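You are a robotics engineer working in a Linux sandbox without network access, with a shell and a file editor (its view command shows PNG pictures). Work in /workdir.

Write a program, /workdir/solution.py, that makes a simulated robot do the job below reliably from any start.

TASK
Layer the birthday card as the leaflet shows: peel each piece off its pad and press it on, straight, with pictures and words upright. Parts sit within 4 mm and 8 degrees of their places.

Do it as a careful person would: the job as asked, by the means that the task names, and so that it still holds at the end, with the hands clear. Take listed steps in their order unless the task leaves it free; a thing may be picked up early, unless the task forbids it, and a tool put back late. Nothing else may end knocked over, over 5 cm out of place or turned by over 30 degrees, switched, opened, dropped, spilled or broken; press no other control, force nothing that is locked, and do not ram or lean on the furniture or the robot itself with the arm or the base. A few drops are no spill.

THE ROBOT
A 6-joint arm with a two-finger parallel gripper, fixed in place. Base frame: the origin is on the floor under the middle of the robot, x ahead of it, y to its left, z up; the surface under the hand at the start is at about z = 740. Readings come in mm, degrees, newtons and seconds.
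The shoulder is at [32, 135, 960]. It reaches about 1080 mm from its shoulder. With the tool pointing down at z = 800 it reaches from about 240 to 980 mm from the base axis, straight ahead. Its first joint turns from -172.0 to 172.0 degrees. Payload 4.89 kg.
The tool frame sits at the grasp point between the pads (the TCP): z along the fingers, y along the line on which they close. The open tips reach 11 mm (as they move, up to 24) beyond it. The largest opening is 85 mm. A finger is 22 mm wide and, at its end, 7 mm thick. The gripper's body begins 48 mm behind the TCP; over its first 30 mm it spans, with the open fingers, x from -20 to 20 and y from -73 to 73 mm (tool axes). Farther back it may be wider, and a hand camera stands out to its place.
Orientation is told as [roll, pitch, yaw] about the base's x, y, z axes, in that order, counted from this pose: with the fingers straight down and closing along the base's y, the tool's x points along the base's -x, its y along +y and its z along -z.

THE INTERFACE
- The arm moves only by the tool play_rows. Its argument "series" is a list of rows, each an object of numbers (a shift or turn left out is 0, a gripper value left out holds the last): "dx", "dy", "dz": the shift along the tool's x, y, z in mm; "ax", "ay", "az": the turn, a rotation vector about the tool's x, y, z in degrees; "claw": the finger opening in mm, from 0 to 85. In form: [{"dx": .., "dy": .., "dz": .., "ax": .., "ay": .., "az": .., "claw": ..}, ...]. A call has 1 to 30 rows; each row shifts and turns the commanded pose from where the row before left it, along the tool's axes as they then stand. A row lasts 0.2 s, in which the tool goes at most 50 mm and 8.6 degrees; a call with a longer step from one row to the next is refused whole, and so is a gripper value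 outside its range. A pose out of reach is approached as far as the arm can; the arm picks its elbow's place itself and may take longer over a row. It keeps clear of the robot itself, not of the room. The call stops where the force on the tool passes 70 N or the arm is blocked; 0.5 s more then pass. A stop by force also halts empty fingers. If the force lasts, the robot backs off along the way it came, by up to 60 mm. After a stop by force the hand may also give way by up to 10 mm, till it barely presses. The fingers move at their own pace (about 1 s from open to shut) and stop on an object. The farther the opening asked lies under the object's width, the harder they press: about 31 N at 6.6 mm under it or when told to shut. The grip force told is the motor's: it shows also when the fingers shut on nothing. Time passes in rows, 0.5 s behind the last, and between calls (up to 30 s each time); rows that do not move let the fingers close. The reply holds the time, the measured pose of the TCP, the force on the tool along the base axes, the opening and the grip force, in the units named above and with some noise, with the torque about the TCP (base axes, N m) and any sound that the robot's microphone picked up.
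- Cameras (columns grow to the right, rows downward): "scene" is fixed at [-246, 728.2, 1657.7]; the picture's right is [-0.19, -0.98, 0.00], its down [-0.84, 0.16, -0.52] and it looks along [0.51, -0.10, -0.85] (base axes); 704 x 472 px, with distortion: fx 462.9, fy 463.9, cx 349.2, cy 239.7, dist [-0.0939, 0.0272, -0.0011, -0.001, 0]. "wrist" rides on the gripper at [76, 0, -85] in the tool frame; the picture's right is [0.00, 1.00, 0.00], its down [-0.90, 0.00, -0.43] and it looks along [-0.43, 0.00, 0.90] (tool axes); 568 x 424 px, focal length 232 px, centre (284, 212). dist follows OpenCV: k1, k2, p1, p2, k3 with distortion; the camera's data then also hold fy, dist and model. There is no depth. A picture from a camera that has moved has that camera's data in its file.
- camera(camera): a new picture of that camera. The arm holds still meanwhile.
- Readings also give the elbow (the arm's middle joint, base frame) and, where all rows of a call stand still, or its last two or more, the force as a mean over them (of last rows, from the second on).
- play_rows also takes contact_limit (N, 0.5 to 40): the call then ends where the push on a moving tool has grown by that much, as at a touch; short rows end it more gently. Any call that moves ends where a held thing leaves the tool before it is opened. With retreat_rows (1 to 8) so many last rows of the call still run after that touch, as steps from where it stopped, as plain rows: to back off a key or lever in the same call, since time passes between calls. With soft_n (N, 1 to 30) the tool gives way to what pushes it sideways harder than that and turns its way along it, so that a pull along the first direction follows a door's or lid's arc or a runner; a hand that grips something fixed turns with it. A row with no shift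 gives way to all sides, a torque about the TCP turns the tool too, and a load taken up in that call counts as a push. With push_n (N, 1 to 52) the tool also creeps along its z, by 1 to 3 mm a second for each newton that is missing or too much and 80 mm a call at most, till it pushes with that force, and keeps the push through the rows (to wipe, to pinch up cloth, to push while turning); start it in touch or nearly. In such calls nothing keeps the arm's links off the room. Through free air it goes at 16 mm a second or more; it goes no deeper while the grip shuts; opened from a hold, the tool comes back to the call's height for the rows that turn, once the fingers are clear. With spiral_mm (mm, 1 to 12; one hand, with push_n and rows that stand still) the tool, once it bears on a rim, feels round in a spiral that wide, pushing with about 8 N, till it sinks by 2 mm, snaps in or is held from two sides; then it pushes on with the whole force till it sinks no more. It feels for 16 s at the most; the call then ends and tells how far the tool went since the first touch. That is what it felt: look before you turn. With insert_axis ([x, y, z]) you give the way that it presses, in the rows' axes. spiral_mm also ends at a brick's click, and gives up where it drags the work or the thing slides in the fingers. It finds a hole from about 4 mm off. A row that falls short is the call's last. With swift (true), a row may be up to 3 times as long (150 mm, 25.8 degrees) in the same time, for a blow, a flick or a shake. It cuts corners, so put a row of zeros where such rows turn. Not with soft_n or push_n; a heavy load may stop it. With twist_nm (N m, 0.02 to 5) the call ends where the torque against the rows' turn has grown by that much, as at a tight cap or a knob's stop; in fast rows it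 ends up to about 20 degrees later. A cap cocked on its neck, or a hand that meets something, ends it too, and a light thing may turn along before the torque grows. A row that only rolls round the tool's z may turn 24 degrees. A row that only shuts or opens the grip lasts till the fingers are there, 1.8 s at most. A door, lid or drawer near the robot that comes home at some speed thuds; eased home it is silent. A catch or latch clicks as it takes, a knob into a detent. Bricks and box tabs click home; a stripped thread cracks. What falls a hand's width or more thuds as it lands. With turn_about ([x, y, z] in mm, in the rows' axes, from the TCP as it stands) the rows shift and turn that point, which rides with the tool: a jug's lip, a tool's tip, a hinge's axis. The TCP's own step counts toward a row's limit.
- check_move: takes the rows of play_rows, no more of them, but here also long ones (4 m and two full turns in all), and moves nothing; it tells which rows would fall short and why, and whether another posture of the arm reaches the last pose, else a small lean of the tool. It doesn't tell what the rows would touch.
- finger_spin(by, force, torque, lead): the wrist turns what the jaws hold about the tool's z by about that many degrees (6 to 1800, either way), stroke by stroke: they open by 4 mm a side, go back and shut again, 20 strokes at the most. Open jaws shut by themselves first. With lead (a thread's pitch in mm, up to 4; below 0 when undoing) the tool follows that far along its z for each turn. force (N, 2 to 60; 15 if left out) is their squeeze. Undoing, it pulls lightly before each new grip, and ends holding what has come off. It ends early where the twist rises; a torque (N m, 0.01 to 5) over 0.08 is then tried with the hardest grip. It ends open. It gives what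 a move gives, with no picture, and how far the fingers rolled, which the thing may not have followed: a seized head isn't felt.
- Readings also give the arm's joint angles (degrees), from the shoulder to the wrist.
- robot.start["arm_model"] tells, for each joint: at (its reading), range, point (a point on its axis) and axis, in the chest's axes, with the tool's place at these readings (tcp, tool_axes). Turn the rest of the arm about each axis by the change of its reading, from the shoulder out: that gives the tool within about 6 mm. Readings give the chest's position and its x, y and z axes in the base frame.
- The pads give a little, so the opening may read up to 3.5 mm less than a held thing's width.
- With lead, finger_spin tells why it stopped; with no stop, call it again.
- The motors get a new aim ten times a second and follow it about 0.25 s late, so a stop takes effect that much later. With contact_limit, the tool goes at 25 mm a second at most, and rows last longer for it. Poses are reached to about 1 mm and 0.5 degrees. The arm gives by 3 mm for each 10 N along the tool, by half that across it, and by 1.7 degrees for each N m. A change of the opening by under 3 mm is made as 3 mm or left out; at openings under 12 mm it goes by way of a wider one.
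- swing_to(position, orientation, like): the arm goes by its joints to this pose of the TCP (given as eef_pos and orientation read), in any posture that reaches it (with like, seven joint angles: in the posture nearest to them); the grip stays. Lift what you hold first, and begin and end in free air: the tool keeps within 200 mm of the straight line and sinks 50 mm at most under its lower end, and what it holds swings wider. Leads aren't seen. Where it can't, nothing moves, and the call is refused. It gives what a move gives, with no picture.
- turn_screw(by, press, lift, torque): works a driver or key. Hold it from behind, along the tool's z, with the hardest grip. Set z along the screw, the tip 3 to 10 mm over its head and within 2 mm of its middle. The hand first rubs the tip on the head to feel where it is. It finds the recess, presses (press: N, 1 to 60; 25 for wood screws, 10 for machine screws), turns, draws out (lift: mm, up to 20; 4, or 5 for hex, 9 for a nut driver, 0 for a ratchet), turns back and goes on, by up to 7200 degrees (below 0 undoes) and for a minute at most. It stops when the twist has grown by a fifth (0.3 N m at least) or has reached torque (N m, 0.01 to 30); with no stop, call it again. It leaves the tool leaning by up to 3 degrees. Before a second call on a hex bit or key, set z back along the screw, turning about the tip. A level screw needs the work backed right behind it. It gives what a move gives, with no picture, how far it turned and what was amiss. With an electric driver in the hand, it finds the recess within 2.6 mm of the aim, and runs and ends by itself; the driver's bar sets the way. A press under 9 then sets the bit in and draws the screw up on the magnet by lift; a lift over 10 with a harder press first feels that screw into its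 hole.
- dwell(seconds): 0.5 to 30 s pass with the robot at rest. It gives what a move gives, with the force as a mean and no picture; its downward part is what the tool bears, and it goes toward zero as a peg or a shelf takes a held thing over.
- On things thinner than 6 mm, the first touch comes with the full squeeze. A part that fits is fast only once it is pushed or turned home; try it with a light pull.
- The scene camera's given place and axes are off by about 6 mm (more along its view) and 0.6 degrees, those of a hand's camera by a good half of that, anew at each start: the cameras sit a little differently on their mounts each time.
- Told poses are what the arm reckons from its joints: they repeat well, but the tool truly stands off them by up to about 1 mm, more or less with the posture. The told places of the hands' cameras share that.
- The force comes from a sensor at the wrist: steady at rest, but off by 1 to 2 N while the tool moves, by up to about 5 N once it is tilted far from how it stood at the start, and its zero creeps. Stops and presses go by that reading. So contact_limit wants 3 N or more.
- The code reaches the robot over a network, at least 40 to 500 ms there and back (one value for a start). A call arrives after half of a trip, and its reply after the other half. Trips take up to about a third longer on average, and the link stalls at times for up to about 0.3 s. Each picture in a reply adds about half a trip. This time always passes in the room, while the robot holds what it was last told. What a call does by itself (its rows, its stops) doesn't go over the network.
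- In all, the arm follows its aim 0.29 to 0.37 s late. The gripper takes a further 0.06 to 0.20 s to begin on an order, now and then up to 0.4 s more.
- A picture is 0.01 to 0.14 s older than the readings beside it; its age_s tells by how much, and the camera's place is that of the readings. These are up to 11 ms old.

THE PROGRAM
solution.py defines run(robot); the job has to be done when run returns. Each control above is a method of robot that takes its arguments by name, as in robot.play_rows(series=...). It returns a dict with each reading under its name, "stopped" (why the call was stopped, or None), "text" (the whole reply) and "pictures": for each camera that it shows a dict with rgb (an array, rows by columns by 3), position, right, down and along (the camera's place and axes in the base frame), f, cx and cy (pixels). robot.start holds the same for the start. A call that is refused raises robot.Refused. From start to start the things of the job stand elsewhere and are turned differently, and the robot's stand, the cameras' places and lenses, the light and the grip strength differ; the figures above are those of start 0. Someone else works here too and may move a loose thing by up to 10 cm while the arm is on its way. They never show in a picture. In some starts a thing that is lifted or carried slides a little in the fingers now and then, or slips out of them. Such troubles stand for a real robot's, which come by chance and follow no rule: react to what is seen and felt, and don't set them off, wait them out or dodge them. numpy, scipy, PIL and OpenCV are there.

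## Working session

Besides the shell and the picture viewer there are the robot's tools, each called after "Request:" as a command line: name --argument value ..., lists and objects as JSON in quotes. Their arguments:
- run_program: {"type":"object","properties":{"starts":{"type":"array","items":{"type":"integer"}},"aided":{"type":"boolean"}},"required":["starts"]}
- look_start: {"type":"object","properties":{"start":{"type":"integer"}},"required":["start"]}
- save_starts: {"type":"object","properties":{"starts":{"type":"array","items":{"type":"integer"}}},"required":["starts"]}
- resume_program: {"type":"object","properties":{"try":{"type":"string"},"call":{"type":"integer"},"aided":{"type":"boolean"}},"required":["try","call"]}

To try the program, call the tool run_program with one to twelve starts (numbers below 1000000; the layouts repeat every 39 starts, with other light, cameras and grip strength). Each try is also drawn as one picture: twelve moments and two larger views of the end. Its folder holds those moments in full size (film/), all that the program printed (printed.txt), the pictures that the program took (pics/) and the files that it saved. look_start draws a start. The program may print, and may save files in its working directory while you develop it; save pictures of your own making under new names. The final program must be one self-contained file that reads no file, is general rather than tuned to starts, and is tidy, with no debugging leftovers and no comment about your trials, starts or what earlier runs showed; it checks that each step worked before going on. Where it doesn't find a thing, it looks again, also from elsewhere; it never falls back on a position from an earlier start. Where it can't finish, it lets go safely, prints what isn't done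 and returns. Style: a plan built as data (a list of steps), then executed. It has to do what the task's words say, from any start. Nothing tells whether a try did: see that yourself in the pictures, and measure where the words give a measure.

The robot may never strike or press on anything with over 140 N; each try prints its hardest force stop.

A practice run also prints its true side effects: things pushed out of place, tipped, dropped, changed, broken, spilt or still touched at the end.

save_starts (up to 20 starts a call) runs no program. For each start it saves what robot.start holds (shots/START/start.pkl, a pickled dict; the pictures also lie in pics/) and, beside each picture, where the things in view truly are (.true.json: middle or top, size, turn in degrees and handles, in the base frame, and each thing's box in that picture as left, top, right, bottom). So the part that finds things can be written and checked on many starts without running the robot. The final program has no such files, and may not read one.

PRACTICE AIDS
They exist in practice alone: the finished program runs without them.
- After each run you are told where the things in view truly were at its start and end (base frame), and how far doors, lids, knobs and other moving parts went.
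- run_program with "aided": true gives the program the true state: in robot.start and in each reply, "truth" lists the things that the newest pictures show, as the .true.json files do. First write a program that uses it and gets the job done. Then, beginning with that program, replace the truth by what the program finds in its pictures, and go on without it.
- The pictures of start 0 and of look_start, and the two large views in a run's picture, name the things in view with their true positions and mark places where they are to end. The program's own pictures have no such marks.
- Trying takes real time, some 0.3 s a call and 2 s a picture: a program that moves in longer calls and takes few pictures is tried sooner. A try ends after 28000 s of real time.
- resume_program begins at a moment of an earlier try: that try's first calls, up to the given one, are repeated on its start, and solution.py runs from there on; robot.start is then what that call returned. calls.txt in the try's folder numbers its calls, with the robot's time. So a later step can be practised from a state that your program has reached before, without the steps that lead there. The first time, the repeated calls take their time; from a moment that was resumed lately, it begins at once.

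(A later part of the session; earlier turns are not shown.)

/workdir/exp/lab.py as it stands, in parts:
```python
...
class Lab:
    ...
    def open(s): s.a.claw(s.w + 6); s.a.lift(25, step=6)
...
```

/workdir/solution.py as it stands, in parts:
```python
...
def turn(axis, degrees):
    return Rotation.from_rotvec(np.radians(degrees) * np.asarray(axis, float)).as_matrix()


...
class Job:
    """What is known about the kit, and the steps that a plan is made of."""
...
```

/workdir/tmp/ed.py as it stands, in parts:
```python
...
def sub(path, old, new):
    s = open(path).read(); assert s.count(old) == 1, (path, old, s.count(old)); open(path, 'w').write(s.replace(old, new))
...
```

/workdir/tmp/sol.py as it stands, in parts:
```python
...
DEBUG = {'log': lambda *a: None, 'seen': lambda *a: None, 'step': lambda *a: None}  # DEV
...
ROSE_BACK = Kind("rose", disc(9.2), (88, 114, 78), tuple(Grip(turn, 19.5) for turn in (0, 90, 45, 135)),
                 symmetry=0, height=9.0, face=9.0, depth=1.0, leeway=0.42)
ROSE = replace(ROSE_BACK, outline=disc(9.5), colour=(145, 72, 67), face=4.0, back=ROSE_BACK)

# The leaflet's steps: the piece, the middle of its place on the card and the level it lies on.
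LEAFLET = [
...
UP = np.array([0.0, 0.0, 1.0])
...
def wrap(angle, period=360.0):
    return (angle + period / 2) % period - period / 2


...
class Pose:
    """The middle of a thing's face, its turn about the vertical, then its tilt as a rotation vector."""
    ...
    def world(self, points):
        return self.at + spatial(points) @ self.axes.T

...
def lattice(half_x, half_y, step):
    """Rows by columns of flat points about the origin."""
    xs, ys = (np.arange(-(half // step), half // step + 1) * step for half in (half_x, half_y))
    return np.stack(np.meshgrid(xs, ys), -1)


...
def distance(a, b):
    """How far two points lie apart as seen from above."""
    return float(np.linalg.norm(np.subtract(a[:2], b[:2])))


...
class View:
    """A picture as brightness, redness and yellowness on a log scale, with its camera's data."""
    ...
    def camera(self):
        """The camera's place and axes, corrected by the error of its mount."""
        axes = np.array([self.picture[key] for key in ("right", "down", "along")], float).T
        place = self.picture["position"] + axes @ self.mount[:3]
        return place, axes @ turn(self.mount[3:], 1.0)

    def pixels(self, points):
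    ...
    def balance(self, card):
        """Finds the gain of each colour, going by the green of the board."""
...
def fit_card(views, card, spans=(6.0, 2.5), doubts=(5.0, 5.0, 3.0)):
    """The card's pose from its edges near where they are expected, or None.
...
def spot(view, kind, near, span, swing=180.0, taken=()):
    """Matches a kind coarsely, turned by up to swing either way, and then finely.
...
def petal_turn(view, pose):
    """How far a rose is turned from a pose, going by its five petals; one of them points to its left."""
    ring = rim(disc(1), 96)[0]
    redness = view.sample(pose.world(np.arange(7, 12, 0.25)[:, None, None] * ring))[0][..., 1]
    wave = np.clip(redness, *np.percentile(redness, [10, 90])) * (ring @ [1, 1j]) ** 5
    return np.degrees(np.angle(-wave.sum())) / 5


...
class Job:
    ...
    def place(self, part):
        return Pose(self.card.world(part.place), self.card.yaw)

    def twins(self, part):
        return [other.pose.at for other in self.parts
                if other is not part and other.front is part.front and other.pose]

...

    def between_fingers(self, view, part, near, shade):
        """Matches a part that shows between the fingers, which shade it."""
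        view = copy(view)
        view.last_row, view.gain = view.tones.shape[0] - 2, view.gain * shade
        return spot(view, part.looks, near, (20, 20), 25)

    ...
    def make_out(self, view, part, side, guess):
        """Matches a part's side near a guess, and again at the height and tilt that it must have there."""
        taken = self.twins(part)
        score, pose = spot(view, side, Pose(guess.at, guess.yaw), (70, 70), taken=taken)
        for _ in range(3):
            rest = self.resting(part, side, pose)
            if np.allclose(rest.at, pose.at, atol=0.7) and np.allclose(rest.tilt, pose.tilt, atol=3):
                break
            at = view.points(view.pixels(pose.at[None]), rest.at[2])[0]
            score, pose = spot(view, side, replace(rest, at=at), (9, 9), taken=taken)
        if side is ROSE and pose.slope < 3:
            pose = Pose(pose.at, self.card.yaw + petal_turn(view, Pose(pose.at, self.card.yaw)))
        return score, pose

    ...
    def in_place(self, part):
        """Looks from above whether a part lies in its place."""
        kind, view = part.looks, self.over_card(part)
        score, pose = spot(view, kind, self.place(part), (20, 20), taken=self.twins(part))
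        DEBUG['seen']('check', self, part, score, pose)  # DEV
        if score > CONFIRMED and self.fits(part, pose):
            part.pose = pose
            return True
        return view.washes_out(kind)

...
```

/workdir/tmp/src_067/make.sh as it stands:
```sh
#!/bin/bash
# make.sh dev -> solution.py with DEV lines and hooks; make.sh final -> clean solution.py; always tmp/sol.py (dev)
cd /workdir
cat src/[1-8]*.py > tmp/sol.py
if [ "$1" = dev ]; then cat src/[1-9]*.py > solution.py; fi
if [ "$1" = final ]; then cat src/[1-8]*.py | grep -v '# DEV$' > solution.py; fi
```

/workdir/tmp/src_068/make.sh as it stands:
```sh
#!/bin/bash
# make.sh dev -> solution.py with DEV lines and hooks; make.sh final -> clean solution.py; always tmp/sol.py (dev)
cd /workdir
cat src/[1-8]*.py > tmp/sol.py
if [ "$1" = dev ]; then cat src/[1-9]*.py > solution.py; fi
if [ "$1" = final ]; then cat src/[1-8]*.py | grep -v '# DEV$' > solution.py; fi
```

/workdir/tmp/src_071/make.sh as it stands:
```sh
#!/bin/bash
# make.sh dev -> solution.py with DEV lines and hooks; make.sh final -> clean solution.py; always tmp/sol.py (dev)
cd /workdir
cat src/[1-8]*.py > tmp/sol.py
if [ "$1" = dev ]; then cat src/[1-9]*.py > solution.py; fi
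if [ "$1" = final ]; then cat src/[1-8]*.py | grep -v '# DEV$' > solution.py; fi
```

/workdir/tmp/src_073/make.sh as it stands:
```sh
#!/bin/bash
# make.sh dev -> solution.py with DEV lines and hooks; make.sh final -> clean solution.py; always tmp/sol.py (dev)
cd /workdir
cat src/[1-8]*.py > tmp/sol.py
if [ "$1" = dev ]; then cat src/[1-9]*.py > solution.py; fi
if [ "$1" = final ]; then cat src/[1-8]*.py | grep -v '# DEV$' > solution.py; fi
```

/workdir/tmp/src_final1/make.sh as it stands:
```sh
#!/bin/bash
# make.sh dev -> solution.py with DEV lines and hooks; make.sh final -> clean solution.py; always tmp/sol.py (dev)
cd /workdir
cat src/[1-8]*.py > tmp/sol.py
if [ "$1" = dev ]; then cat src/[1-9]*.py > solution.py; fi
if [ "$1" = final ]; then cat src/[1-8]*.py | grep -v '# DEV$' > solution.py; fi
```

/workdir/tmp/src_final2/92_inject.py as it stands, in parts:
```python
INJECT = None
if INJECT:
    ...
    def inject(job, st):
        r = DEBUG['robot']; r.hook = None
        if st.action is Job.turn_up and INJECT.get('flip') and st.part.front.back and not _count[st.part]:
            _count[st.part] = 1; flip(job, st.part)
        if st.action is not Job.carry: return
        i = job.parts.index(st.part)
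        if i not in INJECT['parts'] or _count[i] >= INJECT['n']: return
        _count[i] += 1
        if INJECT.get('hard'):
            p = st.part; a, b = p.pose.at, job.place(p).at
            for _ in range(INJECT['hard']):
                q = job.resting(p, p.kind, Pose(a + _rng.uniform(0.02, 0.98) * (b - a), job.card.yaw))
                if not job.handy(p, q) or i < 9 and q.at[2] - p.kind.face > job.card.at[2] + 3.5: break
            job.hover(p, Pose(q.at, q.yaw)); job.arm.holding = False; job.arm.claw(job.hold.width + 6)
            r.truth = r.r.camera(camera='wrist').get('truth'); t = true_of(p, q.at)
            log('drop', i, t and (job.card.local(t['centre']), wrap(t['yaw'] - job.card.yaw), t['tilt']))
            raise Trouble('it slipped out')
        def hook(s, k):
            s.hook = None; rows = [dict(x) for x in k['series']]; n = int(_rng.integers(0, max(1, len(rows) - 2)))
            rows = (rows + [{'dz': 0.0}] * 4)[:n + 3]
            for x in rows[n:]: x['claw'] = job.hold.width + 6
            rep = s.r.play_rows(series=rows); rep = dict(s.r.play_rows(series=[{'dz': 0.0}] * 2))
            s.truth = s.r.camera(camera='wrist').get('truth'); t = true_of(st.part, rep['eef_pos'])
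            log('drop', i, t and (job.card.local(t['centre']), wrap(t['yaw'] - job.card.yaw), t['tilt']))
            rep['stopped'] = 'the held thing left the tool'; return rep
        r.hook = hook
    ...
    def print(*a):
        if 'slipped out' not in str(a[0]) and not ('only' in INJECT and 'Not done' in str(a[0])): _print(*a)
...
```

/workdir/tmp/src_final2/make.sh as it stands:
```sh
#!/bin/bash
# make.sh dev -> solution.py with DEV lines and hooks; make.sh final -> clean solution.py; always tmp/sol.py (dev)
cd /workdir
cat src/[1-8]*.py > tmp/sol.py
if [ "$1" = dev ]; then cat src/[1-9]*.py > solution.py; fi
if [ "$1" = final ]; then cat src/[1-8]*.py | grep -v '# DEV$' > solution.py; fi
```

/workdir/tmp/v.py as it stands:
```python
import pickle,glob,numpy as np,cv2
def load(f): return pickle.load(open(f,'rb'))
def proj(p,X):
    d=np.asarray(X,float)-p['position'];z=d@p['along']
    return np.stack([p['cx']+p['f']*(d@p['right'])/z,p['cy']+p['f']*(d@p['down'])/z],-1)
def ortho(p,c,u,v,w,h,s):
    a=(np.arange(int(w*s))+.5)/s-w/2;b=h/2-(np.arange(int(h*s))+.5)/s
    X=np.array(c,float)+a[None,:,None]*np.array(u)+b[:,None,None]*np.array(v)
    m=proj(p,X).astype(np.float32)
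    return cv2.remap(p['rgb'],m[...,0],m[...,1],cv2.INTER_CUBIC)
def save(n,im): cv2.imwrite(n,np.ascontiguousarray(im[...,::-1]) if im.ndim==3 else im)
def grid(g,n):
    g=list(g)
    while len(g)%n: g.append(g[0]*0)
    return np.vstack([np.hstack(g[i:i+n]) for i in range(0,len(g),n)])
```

```bash
cd /workdir && cat > tmp/t_petal2.py <<'E'
import sys; sys.path.insert(0,'tmp')
from sol import *
from v import load,glob
R=[]
for tag,shade in (('carry',.68),('release',.85),('confirm',1),('review',1)):
  for fn in sorted(glob.glob('runs/0[6-7]*/*_%s_1[23].pkl'%tag)):
    d=load(fn)
    if not d['truth'] or d['pic']['rgb'].shape[1]!=568: continue
    v=View(d['pic'],True); v.mount=d['mount']; card=Pose(*d['card']); v.balance(card)
    if not 100<v.camera()[0][2]-card.at[2]<200: continue
    card=fit_card([v],card) or card
    c=[t for t in d['truth'] if 'blank' in t['name']]
    if not c: continue
    if shade<1: v.last_row=420; v.gain=v.gain*shade
    for t in d['truth']:
        x=-73 if fn.endswith('12.pkl') else 73
        if 'rose' in t['name'] and t['tilt']<25 and distance(t['centre'],card.world([x,-41]))<8:
            s,p=spot(v,ROSE,Pose(np.array(t['centre'])-0.5*UP,card.yaw),(20,20))
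            a=petal_turn(v,Pose(p.at,card.yaw)); tr=wrap(t['yaw']-c[0]['yaw']); R.append((fn[5:],tr,wrap(a-tr,72),s,t['tilt']))
for k in('carry','release','confirm','review'):
    e=np.array([r[1:] for r in R if k in r[0]]); print(k,len(e),'err mean/std/min/max',e[:,1].mean().round(2),e[:,1].std().round(2),e[:,1].min().round(2),e[:,1].max().round(2))
print([(r[0],round(r[1]),round(r[2],1),round(r[3],2),r[4]) for r in R if abs(r[2])>3])
print('true turns at release',sorted(round(wrap(r[1],72)) for r in R if 'release' in r[0]))
E
python3 tmp/t_petal2.py
```

```text
carry 64 err mean/std/min/max -0.22 2.84 -12.08 5.38
release 60 err mean/std/min/max -0.94 0.87 -2.91 1.82
confirm 60 err mean/std/min/max -1.04 0.54 -2.29 -0.13
review 18 err mean/std/min/max -0.72 0.43 -1.36 0.35
[('060_start11/075_carry_13.pkl', 0, np.float64(-3.1), 0.69, 0), ('060_start9/075_carry_13.pkl', 0, np.float64(-5.7), 0.69, 0), ('063_start20/035_carry_12.pkl', -3, np.float64(-3.1), 0.73, 0), ('063_start20/061_carry_13.pkl', -104, np.float64(-4.8), 0.72, 1), ('066_start19/138_carry_13.pkl', -3, np.float64(-12.1), 0.7, 0), ('070_start35/270_carry_12.pkl', 158, np.float64(-4.7), 0.7, 0), ('070_start36/144_carry_12.pkl', 4, np.float64(4.8), 0.69, 0), ('071_start102/075_carry_13.pkl', 0, np.float64(-6.4), 0.71, 1), ('072_start108/127_carry_13.pkl', 0, np.float64(5.4), 0.69, 0), ('073_start52/070_carry_12.pkl', -1, np.float64(4.1), 0.67, 0), ('073_start52/075_carry_13.pkl', 1, np.float64(-5.6), 0.69, 0), ('073_start53/070_carry_12.pkl', 0, np.float64(-3.0), 0.66, 0)]
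true turns at release [-32, -11, -9, -4, -3, -3, -2, -1, -1, -1, -1, -1, -1, -1, -1, -1, -1, 0, 0, 0, 0, 0, 0, 0, 0, 0, 0, 0, 0, 0, 0, 0, 0, 0, 0, 0, 0, 0, 0, 0, 0, 0, 0, 1, 1, 1, 1, 1, 1, 1, 1, 1, 1, 1, 2, 6, 11, 13, 23, 24]
```

```bash
cd /workdir && cat > tmp/t_roseavg.py <<'E'
import sys; sys.path.insert(0,'tmp')
from sol import *
from v import load,glob,save,grid
import pickle
S=[]
for fn in sorted(glob.glob('runs/0[4-7]*/*_locate_1[23].pkl')+glob.glob('runs/0[4-7]*/*_retrieve_1[23].pkl')+glob.glob('runs/0[4-7]*/*_confirm_1[23].pkl')):
    d=load(fn)
    if not d['truth'] or d['pic']['rgb'].shape[1]!=568: continue
    v=View(d['pic'],True); v.mount=d['mount']; card=Pose(*d['card']); v.balance(card)
    if not 130<v.camera()[0][2]-card.at[2]<200: continue
    for t in d['truth']:
        if 'rose' in t['name'] and t['tilt']<3 and np.linalg.norm(v.pixels(np.array(t['centre']))-[284,150])<40:
            s,p=spot(v,ROSE,Pose(np.array(t['centre'])-0.5*UP,card.yaw),(5,5))
            P=Pose(p.at+2*UP,t['yaw']); px=v.pixels(P.world(lattice(14,14,0.1)[::-1])).astype(np.float32)
            im=cv2.remap(d['pic']['rgb'],px,None,cv2.INTER_CUBIC)
            S.append((fn,wrap(t['yaw']-card.yaw),im,round(card.yaw)))
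print(len(S))
pickle.dump(S,open('tmp/roses.pkl','wb'))
def avg(L):
    a=np.mean([s[2] for s in L],0); return np.clip((a-30)*1.6,0,255).astype(np.uint8)
G=[avg(S),avg([s for s in S if 'confirm' in s[0] and abs(s[1])<5]),avg([s for s in S if 'locate' in s[0] and abs(s[1])<5]),avg([s for s in S if abs(s[1])>20])]
print(sum(abs(s[1])>20 for s in S))
G+=[avg([s]) for s in S[::len(S)//8][:8]]
save('tmp/a.png',grid(G,4))
E
python3 tmp/t_roseavg.py
```

```text
240
13
```

View /workdir/tmp/a.png

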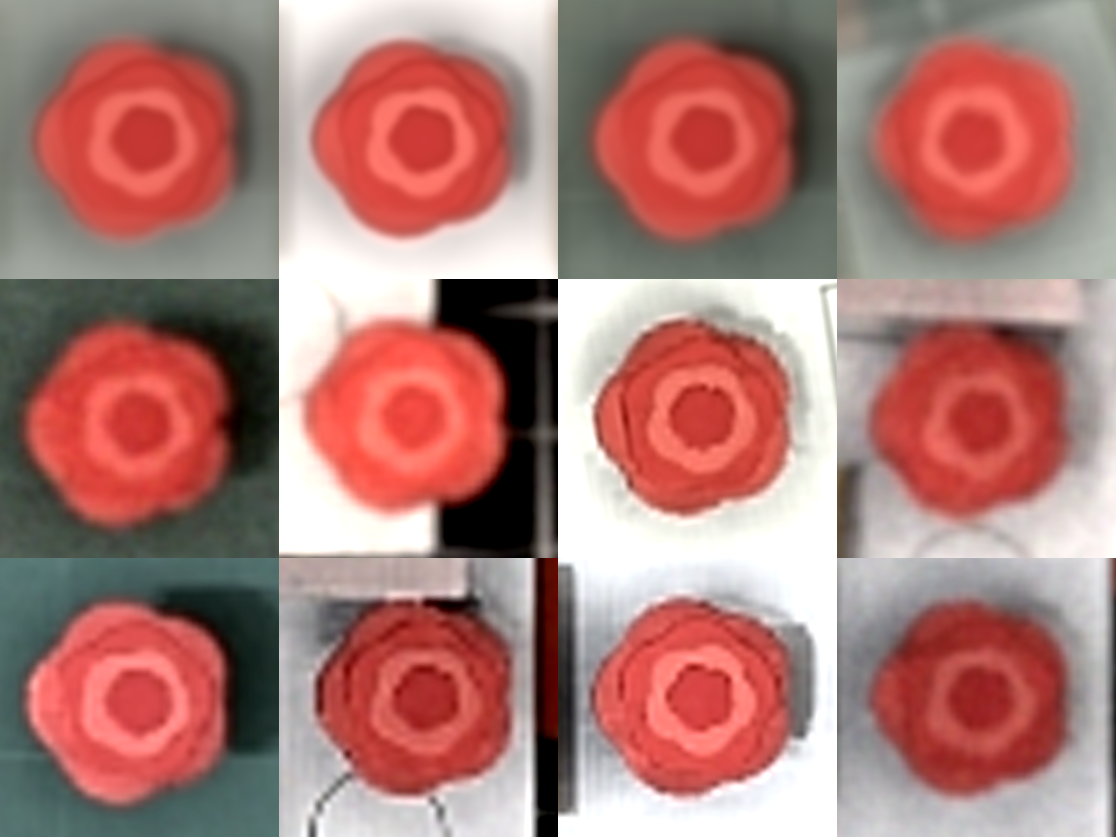

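```bash
cd /workdir && grep -n "def sight\b\|def recognise\|petal_turn" src/*.py; cat > tmp/p1.py <<'E'
import sys; sys.path.insert(0,'tmp')
from ed import *
sub(S,'''    """How far a rose is turned from a pose, going by its five petals; one of them points to its left."""''','''    """How far a rose is turned from a pose, to the nearest of its like petals."""''')
sub(S,'''(ring @ [1, 1j]) ** 5
    return np.degrees(np.angle(-wave.sum())) / 5''','''(ring @ [1, 1j]) ** PETALS
    return wrap(np.degrees(np.angle(wave.sum())) / PETALS - FIRST_PETAL, 360 / PETALS)''')
sub(K,'''face=4.0, back=ROSE_BACK)
''','''face=4.0, back=ROSE_BACK)
PETALS, FIRST_PETAL = 5, 35.0
''')
sub(J,'''    def between_fingers(self, view, part, near, shade):''','''    def recognise(self, view, kind, near, span, **limits):
        """Matches a kind in a close view; the turn of a level rose is told by its petals."""
        score, pose = spot(view, kind, near, (span, span), **limits)
        if kind is ROSE and pose.slope < 3:
            pose = Pose(pose.at, self.card.yaw + petal_turn(view, Pose(pose.at, self.card.yaw)))
        return score, pose

    def between_fingers(self, view, part, near, shade):''')
sub(J,"return spot(view, part.looks, near, (20, 20), 25)","return self.recognise(view, part.looks, near, 20, swing=25)")
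sub(J,"spot(view, side, Pose(guess.at, guess.yaw), (70, 70), taken=taken)","self.recognise(view, side, Pose(guess.at, guess.yaw), 70, taken=taken)")
sub(J,'''spot(view, side, replace(rest, at=at), (9, 9), taken=taken)
        if side is ROSE and pose.slope < 3:
            pose = Pose(pose.at, self.card.yaw + petal_turn(view, Pose(pose.at, self.card.yaw)))
''','''self.recognise(view, side, replace(rest, at=at), 9, taken=taken)
''')
sub(J,"spot(view, kind, self.place(part), (20, 20), taken=self.twins(part))","self.recognise(view, kind, self.place(part), 20, taken=self.twins(part))")
E
python3 tmp/p1.py && src/make.sh none && python3 tmp/t_petal2.py
```

```text
src/40_see.py:250:def petal_turn(view, pose):
src/60_job.py:358:            pose = Pose(pose.at, self.card.yaw + petal_turn(view, Pose(pose.at, self.card.yaw)))
carry 64 err mean/std/min/max 0.78 2.84 -11.08 6.38
release 60 err mean/std/min/max 0.06 0.87 -1.91 2.82
confirm 60 err mean/std/min/max -0.04 0.54 -1.29 0.87
review 18 err mean/std/min/max 0.28 0.43 -0.36 1.35
[('060_start2/075_carry_13.pkl', 0, np.float64(3.4), 0.69, 0), ('060_start8/070_carry_12.pkl', 0, np.float64(3.1), 0.67, 0), ('060_start9/075_carry_13.pkl', 0, np.float64(-4.7), 0.69, 0), ('063_start20/061_carry_13.pkl', -104, np.float64(-3.8), 0.72, 1), ('066_start19/138_carry_13.pkl', -3, np.float64(-11.1), 0.7, 0), ('068_start22/258_carry_12.pkl', 0, np.float64(3.6), 0.67, 0), ('070_start35/270_carry_12.pkl', 158, np.float64(-3.7), 0.7, 0), ('070_start36/144_carry_12.pkl', 4, np.float64(5.8), 0.69, 0), ('070_start37/216_carry_12.pkl', -4, np.float64(3.7), 0.6, 0), ('071_start102/075_carry_13.pkl', 0, np.float64(-5.4), 0.71, 1), ('071_start104/075_carry_13.pkl', 0, np.float64(3.9), 0.69, 0), ('072_start108/116_carry_12.pkl', 1, np.float64(3.6), 0.67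, 1), ('072_start108/127_carry_13.pkl', 0, np.float64(6.4), 0.69, 0), ('072_start49/124_carry_13.pkl', 0, np.float64(3.2), 0.71, 0), ('073_start52/070_carry_12.pkl', -1, np.float64(5.1), 0.67, 0), ('073_start52/075_carry_13.pkl', 1, np.float64(-4.6), 0.69, 0), ('073_start54/095_carry_13.pkl', 0, np.float64(3.5), 0.66, 0)]
true turns at release [-32, -11, -9, -4, -3, -3, -2, -1, -1, -1, -1, -1, -1, -1, -1, -1, -1, 0, 0, 0, 0, 0, 0, 0, 0, 0, 0, 0, 0, 0, 0, 0, 0, 0, 0, 0, 0, 0, 0, 0, 0, 0, 0, 1, 1, 1, 1, 1, 1, 1, 1, 1, 1, 1, 2, 6, 11, 13, 23, 24]
```

```bash
cd /workdir && cat > tmp/p2.py <<'E'
import sys; sys.path.insert(0,'tmp')
from ed import *
I='src/92_inject.py'
sub(I,"INJECT = None","INJECT = dict(n=0, parts=[], only=[0, 2, 9, 10, 12, 13], twist=[12, 13])")
sub(I,"        if st.action is not Job.carry: return\n","""        if st.action is Job.lower and job.parts.index(st.part) in INJECT.get('twist', []) and not _count['t', st.part]:
            _count['t', st.part] = 1; job.hold = replace(job.hold, axes=turn(UP, _rng.choice([-11, 11])) @ job.hold.axes); log('TWIST')
        if st.action is not Job.carry: return
""")
E
python3 tmp/p2.py && src/make.sh dev && python3 -c "import ast;ast.parse(open('solution.py').read())"
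```

```text
(no output)
```

Request:
run_program --starts '[2036,100,101]' --aided true

```text
start 2036: the program ran to its end; ended at 609 s after 333 calls; force stops 0; side effects: none; picture: runs/082_start2036/film.png
truly, at the start (base frame, mm): floral mat middle [74.0, 788.0, 766.0], turned -45.0 degrees; dandelion tile middle [145.0, 859.0, 766.0], turned -45.0 degrees; floral mat middle [16.0, 846.0, 766.0], turned -45.0 degrees; dandelion tile middle [87.0, 917.0, 766.0], turned -45.0 degrees; floral mat middle [-42.0, 904.0, 766.0], turned -45.0 degrees; dandelion tile middle [29.0, 975.0, 766.0], turned -45.0 degrees; mug topper middle [449.0, 555.0, 766.0], turned -45.0 degrees; purple butterfly topper middle [392.0, 612.0, 766.0], turned -45.0 degrees; yellow butterfly topper middle [506.0, 499.0, 766.0], turned -45.0 degrees; champagne foil strip middle [258.0, 831.0, 766.0], turned -45.0 degrees; sentiment strip middle [364.0, 725.0, 766.0], turned -45.0 degrees; paper rose middle [322.0, 541.0, 769.0], turned -45.0 degrees; paper rose middle [364.0, 499.0, 769.0], turned -45.0 degrees; resin bow middle [421.0, 442.0, 768.0], turned -45.0 degrees; penciled card blank middle [209.0, 675.0, 760.0], turned -45.0 degrees; card making board middle [247.0, 714.0, 752.0], turned -45.0 degrees
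truly, at the end (base frame, mm): floral mat middle [257.0, 644.0, 763.0], turned -45.0 degrees; dandelion tile middle [145.0, 859.0, 766.0], turned -45.0 degrees; floral mat middle [16.0, 846.0, 766.0], turned -45.0 degrees; dandelion tile middle [87.0, 917.0, 766.0], turned -45.0 degrees; floral mat middle [177.0, 724.0, 763.0], turned -45.0 degrees; dandelion tile middle [29.0, 975.0, 766.0], turned -45.0 degrees; mug topper middle [449.0, 555.0, 766.0], turned -45.0 degrees; purple butterfly topper middle [392.0, 612.0, 766.0], turned -45.0 degrees; yellow butterfly topper middle [506.0, 499.0, 766.0], turned -45.0 degrees; champagne foil strip middle [179.0, 647.0, 763.0], turned -45.0 degrees; sentiment strip middle [179.0, 647.0, 767.0], turned -45.0 degrees; paper rose middle [128.0, 699.0, 765.0], turned -47.0 degrees; paper rose middle [231.0, 596.0, 765.0], turned -46.0 degrees; resin bow middle [421.0, 442.0, 768.0], turned -45.0 degrees; penciled card blank middle [208.0, 675.0, 760.0], turned -45.0 degrees; card making board middle [248.0, 714.0, 752.0], turned -45.0 degrees
lower_12 TWIST
release failed on the rose for (-73, -41): it doesn't lie in its place
carry failed on the rose for (73, -41): it slid in the fingers
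lower_13 TWIST
release failed on the rose for (73, -41): it doesn't lie in its place
end END worst [1.7 2.0] card tilt 0 []

start 100: the program ran to its end; ended at 603 s after 328 calls; force stops 0; side effects: none; picture: runs/082_start100/film.png
truly, at the start (base frame, mm): floral mat middle [110.0, 753.0, 766.0], turned -45.0 degrees; dandelion tile middle [180.0, 824.0, 766.0], turned -45.0 degrees; floral mat middle [52.0, 811.0, 766.0], turned -45.0 degrees; dandelion tile middle [122.0, 882.0, 766.0], turned -45.0 degrees; floral mat middle [-6.0, 869.0, 766.0], turned -45.0 degrees; dandelion tile middle [64.0, 940.0, 766.0], turned -45.0 degrees; mug topper middle [484.0, 520.0, 766.0], turned -45.0 degrees; purple butterfly topper middle [428.0, 576.0, 766.0], turned -45.0 degrees; yellow butterfly topper middle [541.0, 463.0, 766.0], turned -45.0 degrees; champagne foil strip middle [293.0, 795.0, 766.0], turned -45.0 degrees; sentiment strip middle [400.0, 689.0, 766.0], turned -45.0 degrees; paper rose middle [357.0, 506.0, 769.0], turned -45.0 degrees; paper rose middle [400.0, 463.0, 769.0], turned -45.0 degrees; resin bow middle [456.0, 407.0, 768.0], turned -45.0 degrees; penciled card blank middle [244.0, 640.0, 760.0], turned -45.0 degrees; card making board middle [283.0, 679.0, 752.0], turned -45.0 degrees
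truly, at the end (base frame, mm): floral mat middle [291.0, 609.0, 763.0], turned -44.0 degrees; dandelion tile middle [180.0, 824.0, 766.0], turned -45.0 degrees; floral mat middle [52.0, 811.0, 766.0], turned -45.0 degrees; dandelion tile middle [122.0, 882.0, 766.0], turned -45.0 degrees; floral mat middle [212.0, 686.0, 763.0], turned -44.0 degrees; dandelion tile middle [64.0, 940.0, 766.0], turned -45.0 degrees; mug topper middle [484.0, 520.0, 766.0], turned -45.0 degrees; purple butterfly topper middle [428.0, 576.0, 766.0], turned -45.0 degrees; yellow butterfly topper middle [541.0, 463.0, 766.0], turned -45.0 degrees; champagne foil strip middle [215.0, 609.0, 763.0], turned -45.0 degrees; sentiment strip middle [214.0, 610.0, 767.0], turned -44.0 degrees; paper rose middle [163.0, 661.0, 765.0], turned -45.0 degrees; paper rose middle [267.0, 559.0, 765.0], turned -46.0 degrees; resin bow middle [456.0, 407.0, 768.0], turned -45.0 degrees; penciled card blank middle [244.0, 639.0, 760.0], turned -45.0 degrees; card making board middle [283.0, 679.0, 752.0], turned -45.0 degrees
lower_12 TWIST
release failed on the rose for (-73, -41): it doesn't lie in its place
lower_13 TWIST
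release failed on the rose for (73, -41): it doesn't lie in its place
end END worst [1.6 1.0] card tilt 0 []

start 101: the program ran to its end; ended at 650 s after 399 calls; force stops 0; side effects: none; picture: runs/082_start101/film.png
truly, at the start (base frame, mm): floral mat middle [560.0, 405.0, 766.0], turned -90.0 degrees; dandelion tile middle [660.0, 405.0, 766.0], turned -90.0 degrees; floral mat middle [560.0, 487.0, 766.0], turned -90.0 degrees; dandelion tile middle [660.0, 487.0, 766.0], turned -90.0 degrees; floral mat middle [560.0, 569.0, 766.0], turned -90.0 degrees; dandelion tile middle [660.0, 569.0, 766.0], turned -90.0 degrees; mug topper middle [660.0, -25.0, 766.0], turned -90.0 degrees; purple butterfly topper middle [660.0, 55.0, 766.0], turned -90.0 degrees; yellow butterfly topper middle [660.0, -105.0, 766.0], turned -90.0 degrees; champagne foil strip middle [720.0, 305.0, 766.0], turned -90.0 degrees; sentiment strip middle [720.0, 155.0, 766.0], turned -90.0 degrees; paper rose middle [560.0, 55.0, 769.0], turned -90.0 degrees; paper rose middle [560.0, -5.0, 769.0], turned -90.0 degrees; resin bow middle [560.0, -85.0, 768.0], turned -90.0 degrees; penciled card blank middle [575.0, 230.0, 760.0], turned -90.0 degrees; card making board middle [630.0, 230.0, 752.0], turned -90.0 degrees
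truly, at the end (base frame, mm): floral mat middle [586.0, 173.0, 763.0], turned -90.0 degrees; dandelion tile middle [660.0, 405.0, 766.0], turned -90.0 degrees; floral mat middle [560.0, 487.0, 766.0], turned -90.0 degrees; dandelion tile middle [660.0, 487.0, 766.0], turned -90.0 degrees; floral mat middle [586.0, 286.0, 763.0], turned -90.0 degrees; dandelion tile middle [660.0, 569.0, 766.0], turned -90.0 degrees; mug topper middle [660.0, -25.0, 766.0], turned -90.0 degrees; purple butterfly topper middle [660.0, 55.0, 766.0], turned -90.0 degrees; yellow butterfly topper middle [660.0, -105.0, 766.0], turned -90.0 degrees; champagne foil strip middle [533.0, 230.0, 763.0], turned -90.0 degrees; sentiment strip middle [532.0, 230.0, 767.0], turned -91.0 degrees; paper rose middle [534.0, 304.0, 765.0], turned -91.0 degrees; paper rose middle [533.0, 157.0, 765.0], turned 55.0 degrees; resin bow middle [560.0, -85.0, 768.0], turned -90.0 degrees; penciled card blank middle [575.0, 230.0, 760.0], turned -90.0 degrees; card making board middle [630.0, 230.0, 752.0], turned -90.0 degrees
lower_12 TWIST
release failed on the rose for (-73, -41): it doesn't lie in its place
carry failed on the rose for (-73, -41): it slid in the fingers
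lower_13 TWIST
release failed on the rose for (73, -41): it doesn't lie in its place
end END worst [2.0 1.0] card tilt 0 []
```

```bash
cd /workdir; sed -n '/locate_13/,$p' runs/082_start101/log.txt | cut -c1-200 | head -120
```

```text
-- locate_13 the rose for (73, -41) 361.3 cpu 22.8
locate pic 54 0.83 vs place [161.8 26.6 3.0] 1.1 vs truth [0.34 -0.78 -0.54] 0.84 tilt 0
-- push_clear_13 the rose for (73, -41) 364.0 cpu 22.8
-- turn_up_13 the rose for (73, -41) 364.0 cpu 22.8
-- retrieve_13 the rose for (73, -41) 364.0 cpu 22.8
-- peel_13 the rose for (73, -41) 364.0 cpu 22.8
hold [3.0 [0.00 0.00 18.5] 19.5 31.5] tilt 0.00
grip 19.6 17.2
-- carry_13 the rose for (73, -41) 372.3 cpu 23.1
card [63 [0.00 63.0] [0.00 63.0]] [0.00 0.08 0.00]
hand pic 55 0.69 vs place [-0.86 -0.95 24.5] -0.59 vs truth [-0.50 -0.70 -0.03] 0.16 tilt 0
-- lower_13 the rose for (73, -41) 375.0 cpu 23.1
TWIST
stop stopped in row 13: the force on the tool changed by as much  [533.8 156.3 785.1]
lower [0.55 -0.34 -3.9]
-- release_13 the rose for (73, -41) 380.0 cpu 23.2
card [68 [8.0 60.0] [8.0 60.0]] [-0.28 -0.11 0.00]
laid pic 56 0.79 vs place [0.50 0.00 0.00] -13.2 vs truth [0.55 -0.94 0.46] -1.5 tilt 0
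card [79 [33.0 46.0] [33.0 46.0]] [0.01 -0.11 0.00]
check pic 57 0.87 vs place [1.0 -0.00 0.00] -12.3 vs truth [1.1 -1.1 0.46] -0.63 tilt 0
fail it doesn't lie in its place
-- locate_13 the rose for (73, -41) 385.8 cpu 23.2
locate pic 58 0.89 vs place [0.81 0.31 0.00] -12.1 vs truth [0.87 -0.75 0.46] -0.41 tilt 0
card [79 [33.0 46.0] [33.0 46.0]] [-0.10 0.37 0.00]
-- push_clear_13 the rose for (73, -41) 388.5 cpu 23.3
-- turn_up_13 the rose for (73, -41) 388.5 cpu 23.3
-- retrieve_13 the rose for (73, -41) 388.5 cpu 23.3
hold [2.0 [2.9 0.00 19.5] 19.5 25.5] tilt 0.00
grip 19.6 18.1
loose [-0.00 -1.0 0.00] [0.41 -0.99 0.10]
stop stopped in row 6: the held thing left the tool; the commande [543.8 58.7 809.4]
fail it slipped out of the fingers
-- locate_13 the rose for (73, -41) 405.9 cpu 23.7
locate_back pic 61 0.80 vs place [111.6 10.4 -1.0] -5.0 vs truth [0.63 -1.0 5.5] -15.3 tilt 180
locate_back pic 62 0.78 vs place [111.3 10.6 -1.0] -5.0 vs truth [0.24 -0.84 5.5] -15.3 tilt 180
-- inspect_0 the floral mat for (56, 12) 410.8 cpu 23.8
card [88 [33.0 55.0] [33.0 55.0]] [0.75 -0.88 0.00]
check pic 63 0.81 vs place [0.50 -0.50 0.00] 0.00 vs truth [0.50 -1.0 2.5] -0.37 tilt 0
-- press_0 the floral mat for (56, 12) 414.4 cpu 23.9
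stop stopped in row 10: the force on the tool changed by as much  [603.9 168.1 788.1]
press -0.30 7.4 30.4
card [63 [0.00 63.0] [0.00 64.0]] [0.00 0.13 0.00]
pressed pic 64 0.69 vs place [0.50 -0.62 0.00] 0.01 vs truth [0.50 -1.0 2.5] -0.37 tilt 0
-- confirm_0 the floral mat for (56, 12) 426.2 cpu 24.0
card [88 [33.0 55.0] [33.0 55.0]] [0.01 -0.27 0.00]
check pic 65 0.80 vs place [0.50 -0.50 0.00] 0.00 vs truth [0.50 -1.1 2.5] -0.33 tilt 0
-- inspect_9 the foil strip for (0, -41) 427.8 cpu 24.2
card [121 [33.0 88.0] [33.0 88.0]] [-0.26 -0.03 0.00]
check pic 66 0.80 vs place [-0.00 -0.50 0.00] 0.00 vs truth [0.39 -0.85 2.5] -0.40 tilt 0
-- press_9 the foil strip for (0, -41) 429.6 cpu 24.7
-- confirm_9 the foil strip for (0, -41) 429.6 cpu 24.7
card [121 [33.0 88.0] [33.0 88.0]] [-0.00 0.00 0.00]
check pic 67 0.80 vs place [0.00 -0.50 0.00] 0.00 vs truth [0.37 -0.84 2.5] -0.42 tilt 0
-- inspect_10 the sentiment strip for (0, -41) 431.4 cpu 25.1
card [115 [33.0 82.0] [33.0 82.0]] [0.17 -0.06 0.00]
check pic 68 0.79 vs place [1.0 -1.0 0.00] 0.00 vs truth [0.57 -0.41 2.5] 0.62 tilt 0
-- press_10 the sentiment strip for (0, -41) 433.2 cpu 25.6
stop stopped in row 11: the force on the tool changed by as much  [550.3 224.2 792.3]
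press -0.10 7.0 30.4
card [85 [33.0 52.0] [33.0 52.0]] [-0.46 0.45 0.00]
pressed pic 69 0.65 vs place [0.97 -1.4 0.00] 0.01 vs truth [1.1 -0.40 2.5] 0.62 tilt 0
-- confirm_10 the sentiment strip for (0, -41) 443.9 cpu 25.8
card [115 [33.0 82.0] [33.0 82.0]] [0.24 -0.23 0.00]
check pic 70 0.79 vs place [1.00 -1.0 0.00] 0.00 vs truth [1.3 -0.19 2.5] 0.63 tilt 0
-- locate_13 the rose for (73, -41) 445.6 cpu 26.2
locate_back pic 71 0.80 vs place [110.8 11.5 -1.0] -4.9 vs truth [0.25 -0.84 5.5] -15.3 tilt 180
-- push_clear_13 the rose for (73, -41) 448.4 cpu 26.3
-- turn_up_13 the rose for (73, -41) 448.4 cpu 26.3
hold [2.0 [0.00 0.00 14.5] 19.5 31.5] tilt 0.00
grip 19.1 18.2
stop stopped in row 24: the force on the tool changed by as much  [559.6 55.3 788.2]
stop stopped in row 4: the force on the tool changed by as much a [559.7 55.3 788.2]
locate_back pic 72 0.76 vs place [102.4 27.2 8.0] -0.13 vs truth [1.9 -1.1 5.5] -14.5 tilt 180
grip 19.1 17.0
tip [-0.89 5.7 -1.1]
locate_back pic 73 0.78 vs place [281.3 74.5 -1.0] -0.13 vs truth [1.1 -1.0 4.5] -12.5 tilt 180
hold [2.0 [0.00 0.00 14.5] 19.5 31.5] tilt 0.00
grip 19.1 18.3
stop stopped in row 25: the force on the tool changed by as much  [558.4 53.9 788.1]
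stop stopped in row 4: the force on the tool changed by as much a [558.4 53.9 788.1]
locate_back pic 74 0.76 vs place [103.2 25.9 8.0] 0.17 vs truth [0.70 -1.5 5.5] -12.2 tilt 180
grip 19.1 16.8
tip [-0.29 5.3 -0.65]
locate pic 75 0.85 vs place [256.0 75.0 -6.0] 24.5 vs truth [-0.16 -0.38 0.46] -143.9 tilt 0
-- retrieve_13 the rose for (73, -41) 580.2 cpu 27.2
hold [2.0 [0.00 0.00 19.5] 19.5 31.5] tilt 0.00
grip 19.1 17.4
stop stopped in row 24: the force on the tool changed by as much  [558.6 -5.8 788.0]
stop stopped in row 4: the force on the tool changed by as much a [558.6 -5.8 788.0]
locate pic 76 0.83 vs place [163.0 26.5 3.0] 2.2 vs truth [0.50 -1.2 0.46] -142.2 tilt 0
-- peel_13 the rose for (73, -41) 603.4 cpu 27.6
hold [3.0 [0.00 0.00 18.5] 19.5 31.5] tilt 0.00
grip 19.1 17.6
-- carry_13 the rose for (73, -41) 614.9 cpu 27.9
card [63 [0.00 63.0] [0.00 63.0]] [0.00 0.29 0.00]
hand pic 77 0.70 vs place [0.34 -0.95 25.3] -4.3 vs truth [1.7 -0.36 -0.23] -147.7 tilt 1
-- lower_13 the rose for (73, -41) 617.6 cpu 27.9
stop stopped in row 11: the force on the tool changed by as much  [532.7 156.3 784.9]
lower [0.12 -0.37 -0.09]
-- release_13 the rose for (73, -41) 622.2 cpu 28.0
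card [64 [0.00 64.0] [0.00 64.0]] [-0.00 -0.13 0.00]
laid pic 78 0.79 vs place [-0.00 -0.50 0.00] 1.6 vs truth [0.32 -1.1 0.46] -143.8 tilt 0
-- inspect_13 the rose for (73, -41) 625.2 cpu 28.0
card [79 [33.0 46.0] [33.0 46.0]] [0.18 0.05 0.00]
check pic 79 0.88 vs place [0.00 0.00 0.00] 0.16 vs truth [0.51 -0.52 0.46] -145.3 tilt 0
-- press_13 the rose for (73, -41) 626.8 cpu 28.0
stop stopped in row 10: the force on the tool changed by as much  [551.1 152.2 793.5]
press 0.10 7.5 29.9
card [63 [0.00 63.0] [0.00 63.0]] [0.00 -0.24 0.00]
pressed pic 80 0.78 vs place [-1.0 0.22 0.00] -6.1 vs truth [-0.49 -0.52 0.46] -151.5 tilt 0
-- confirm_13 the rose for (73, -41) 637.0 cpu 28.0
card [79 [33.0 46.0] [33.0 46.0]] [0.00 -0.02 0.00]
check pic 81 0.88 vs place [0.00 0.00 0.00] 1.6 vs truth [0.53 -0.74 0.46] -143.8 tilt 0
-- review_0 the floral mat for (56, 12) 638.5 cpu 28.1
-- review_2 the floral mat for (-56, 12) 638.5 cpu 28.1
-- review_9 the foil strip for (0, -41) 638.5 cpu 28.1
-- review_10 the sentiment strip for (0, -41) 638.5 cpu 28.1
card [115 [33.0 82.0] [33.0 82.0]] [-0.24 -0.00 0.00]
check pic 82 0.79 vs place [1.00 -1.0 0.00] 0.00 vs truth [1.3 -0.24 2.5] 0.59 tilt 0
-- review_12 the rose for (-73, -41) 640.3 cpu 28.5
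```

```bash
cd /workdir && sed -i '1s/.*/INJECT = None/' src/92_inject.py && src/make.sh final && cp solution.py tmp/final3.py && rm -rf tmp/src_final3 && cp -r src tmp/src_final3 && md5sum solution.py && grep -c "DEBUG\|DEV" solution.py; awk 'length>110' solution.py | wc -l; diff tmp/final2.py solution.py
```

```text
f9ab52978d6695a1304fdb34c40a3f2a  solution.py
0
0
112a113
> PETALS, FIRST_PETAL = 5, 35.0
444c445
<     """How far a rose is turned from a pose, going by its five petals; one of them points to its left."""
---
>     """How far a rose is turned from a pose, to the nearest of its like petals."""
447,448c448,449
<     wave = np.clip(redness, *np.percentile(redness, [10, 90])) * (ring @ [1, 1j]) ** 5
<     return np.degrees(np.angle(-wave.sum())) / 5
---
>     wave = np.clip(redness, *np.percentile(redness, [10, 90])) * (ring @ [1, 1j]) ** PETALS
>     return wrap(np.degrees(np.angle(wave.sum())) / PETALS - FIRST_PETAL, 360 / PETALS)
818a820,826
>     def recognise(self, view, kind, near, span, **limits):
>         """Matches a kind in a close view; the turn of a level rose is told by its petals."""
>         score, pose = spot(view, kind, near, (span, span), **limits)
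>         if kind is ROSE and pose.slope < 3:
>             pose = Pose(pose.at, self.card.yaw + petal_turn(view, Pose(pose.at, self.card.yaw)))
>         return score, pose
> 
823c831
<         return spot(view, part.looks, near, (20, 20), 25)
---
>         return self.recognise(view, part.looks, near, 20, swing=25)
949c957
<         score, pose = spot(view, side, Pose(guess.at, guess.yaw), (70, 70), taken=taken)
---
>         score, pose = self.recognise(view, side, Pose(guess.at, guess.yaw), 70, taken=taken)
955,957c963
<             score, pose = spot(view, side, replace(rest, at=at), (9, 9), taken=taken)
<         if side is ROSE and pose.slope < 3:
<             pose = Pose(pose.at, self.card.yaw + petal_turn(view, Pose(pose.at, self.card.yaw)))
---
>             score, pose = self.recognise(view, side, replace(rest, at=at), 9, taken=taken)
1317c1323
<         score, pose = spot(view, kind, self.place(part), (20, 20), taken=self.twins(part))
---
>         score, pose = self.recognise(view, kind, self.place(part), 20, taken=self.twins(part))
```

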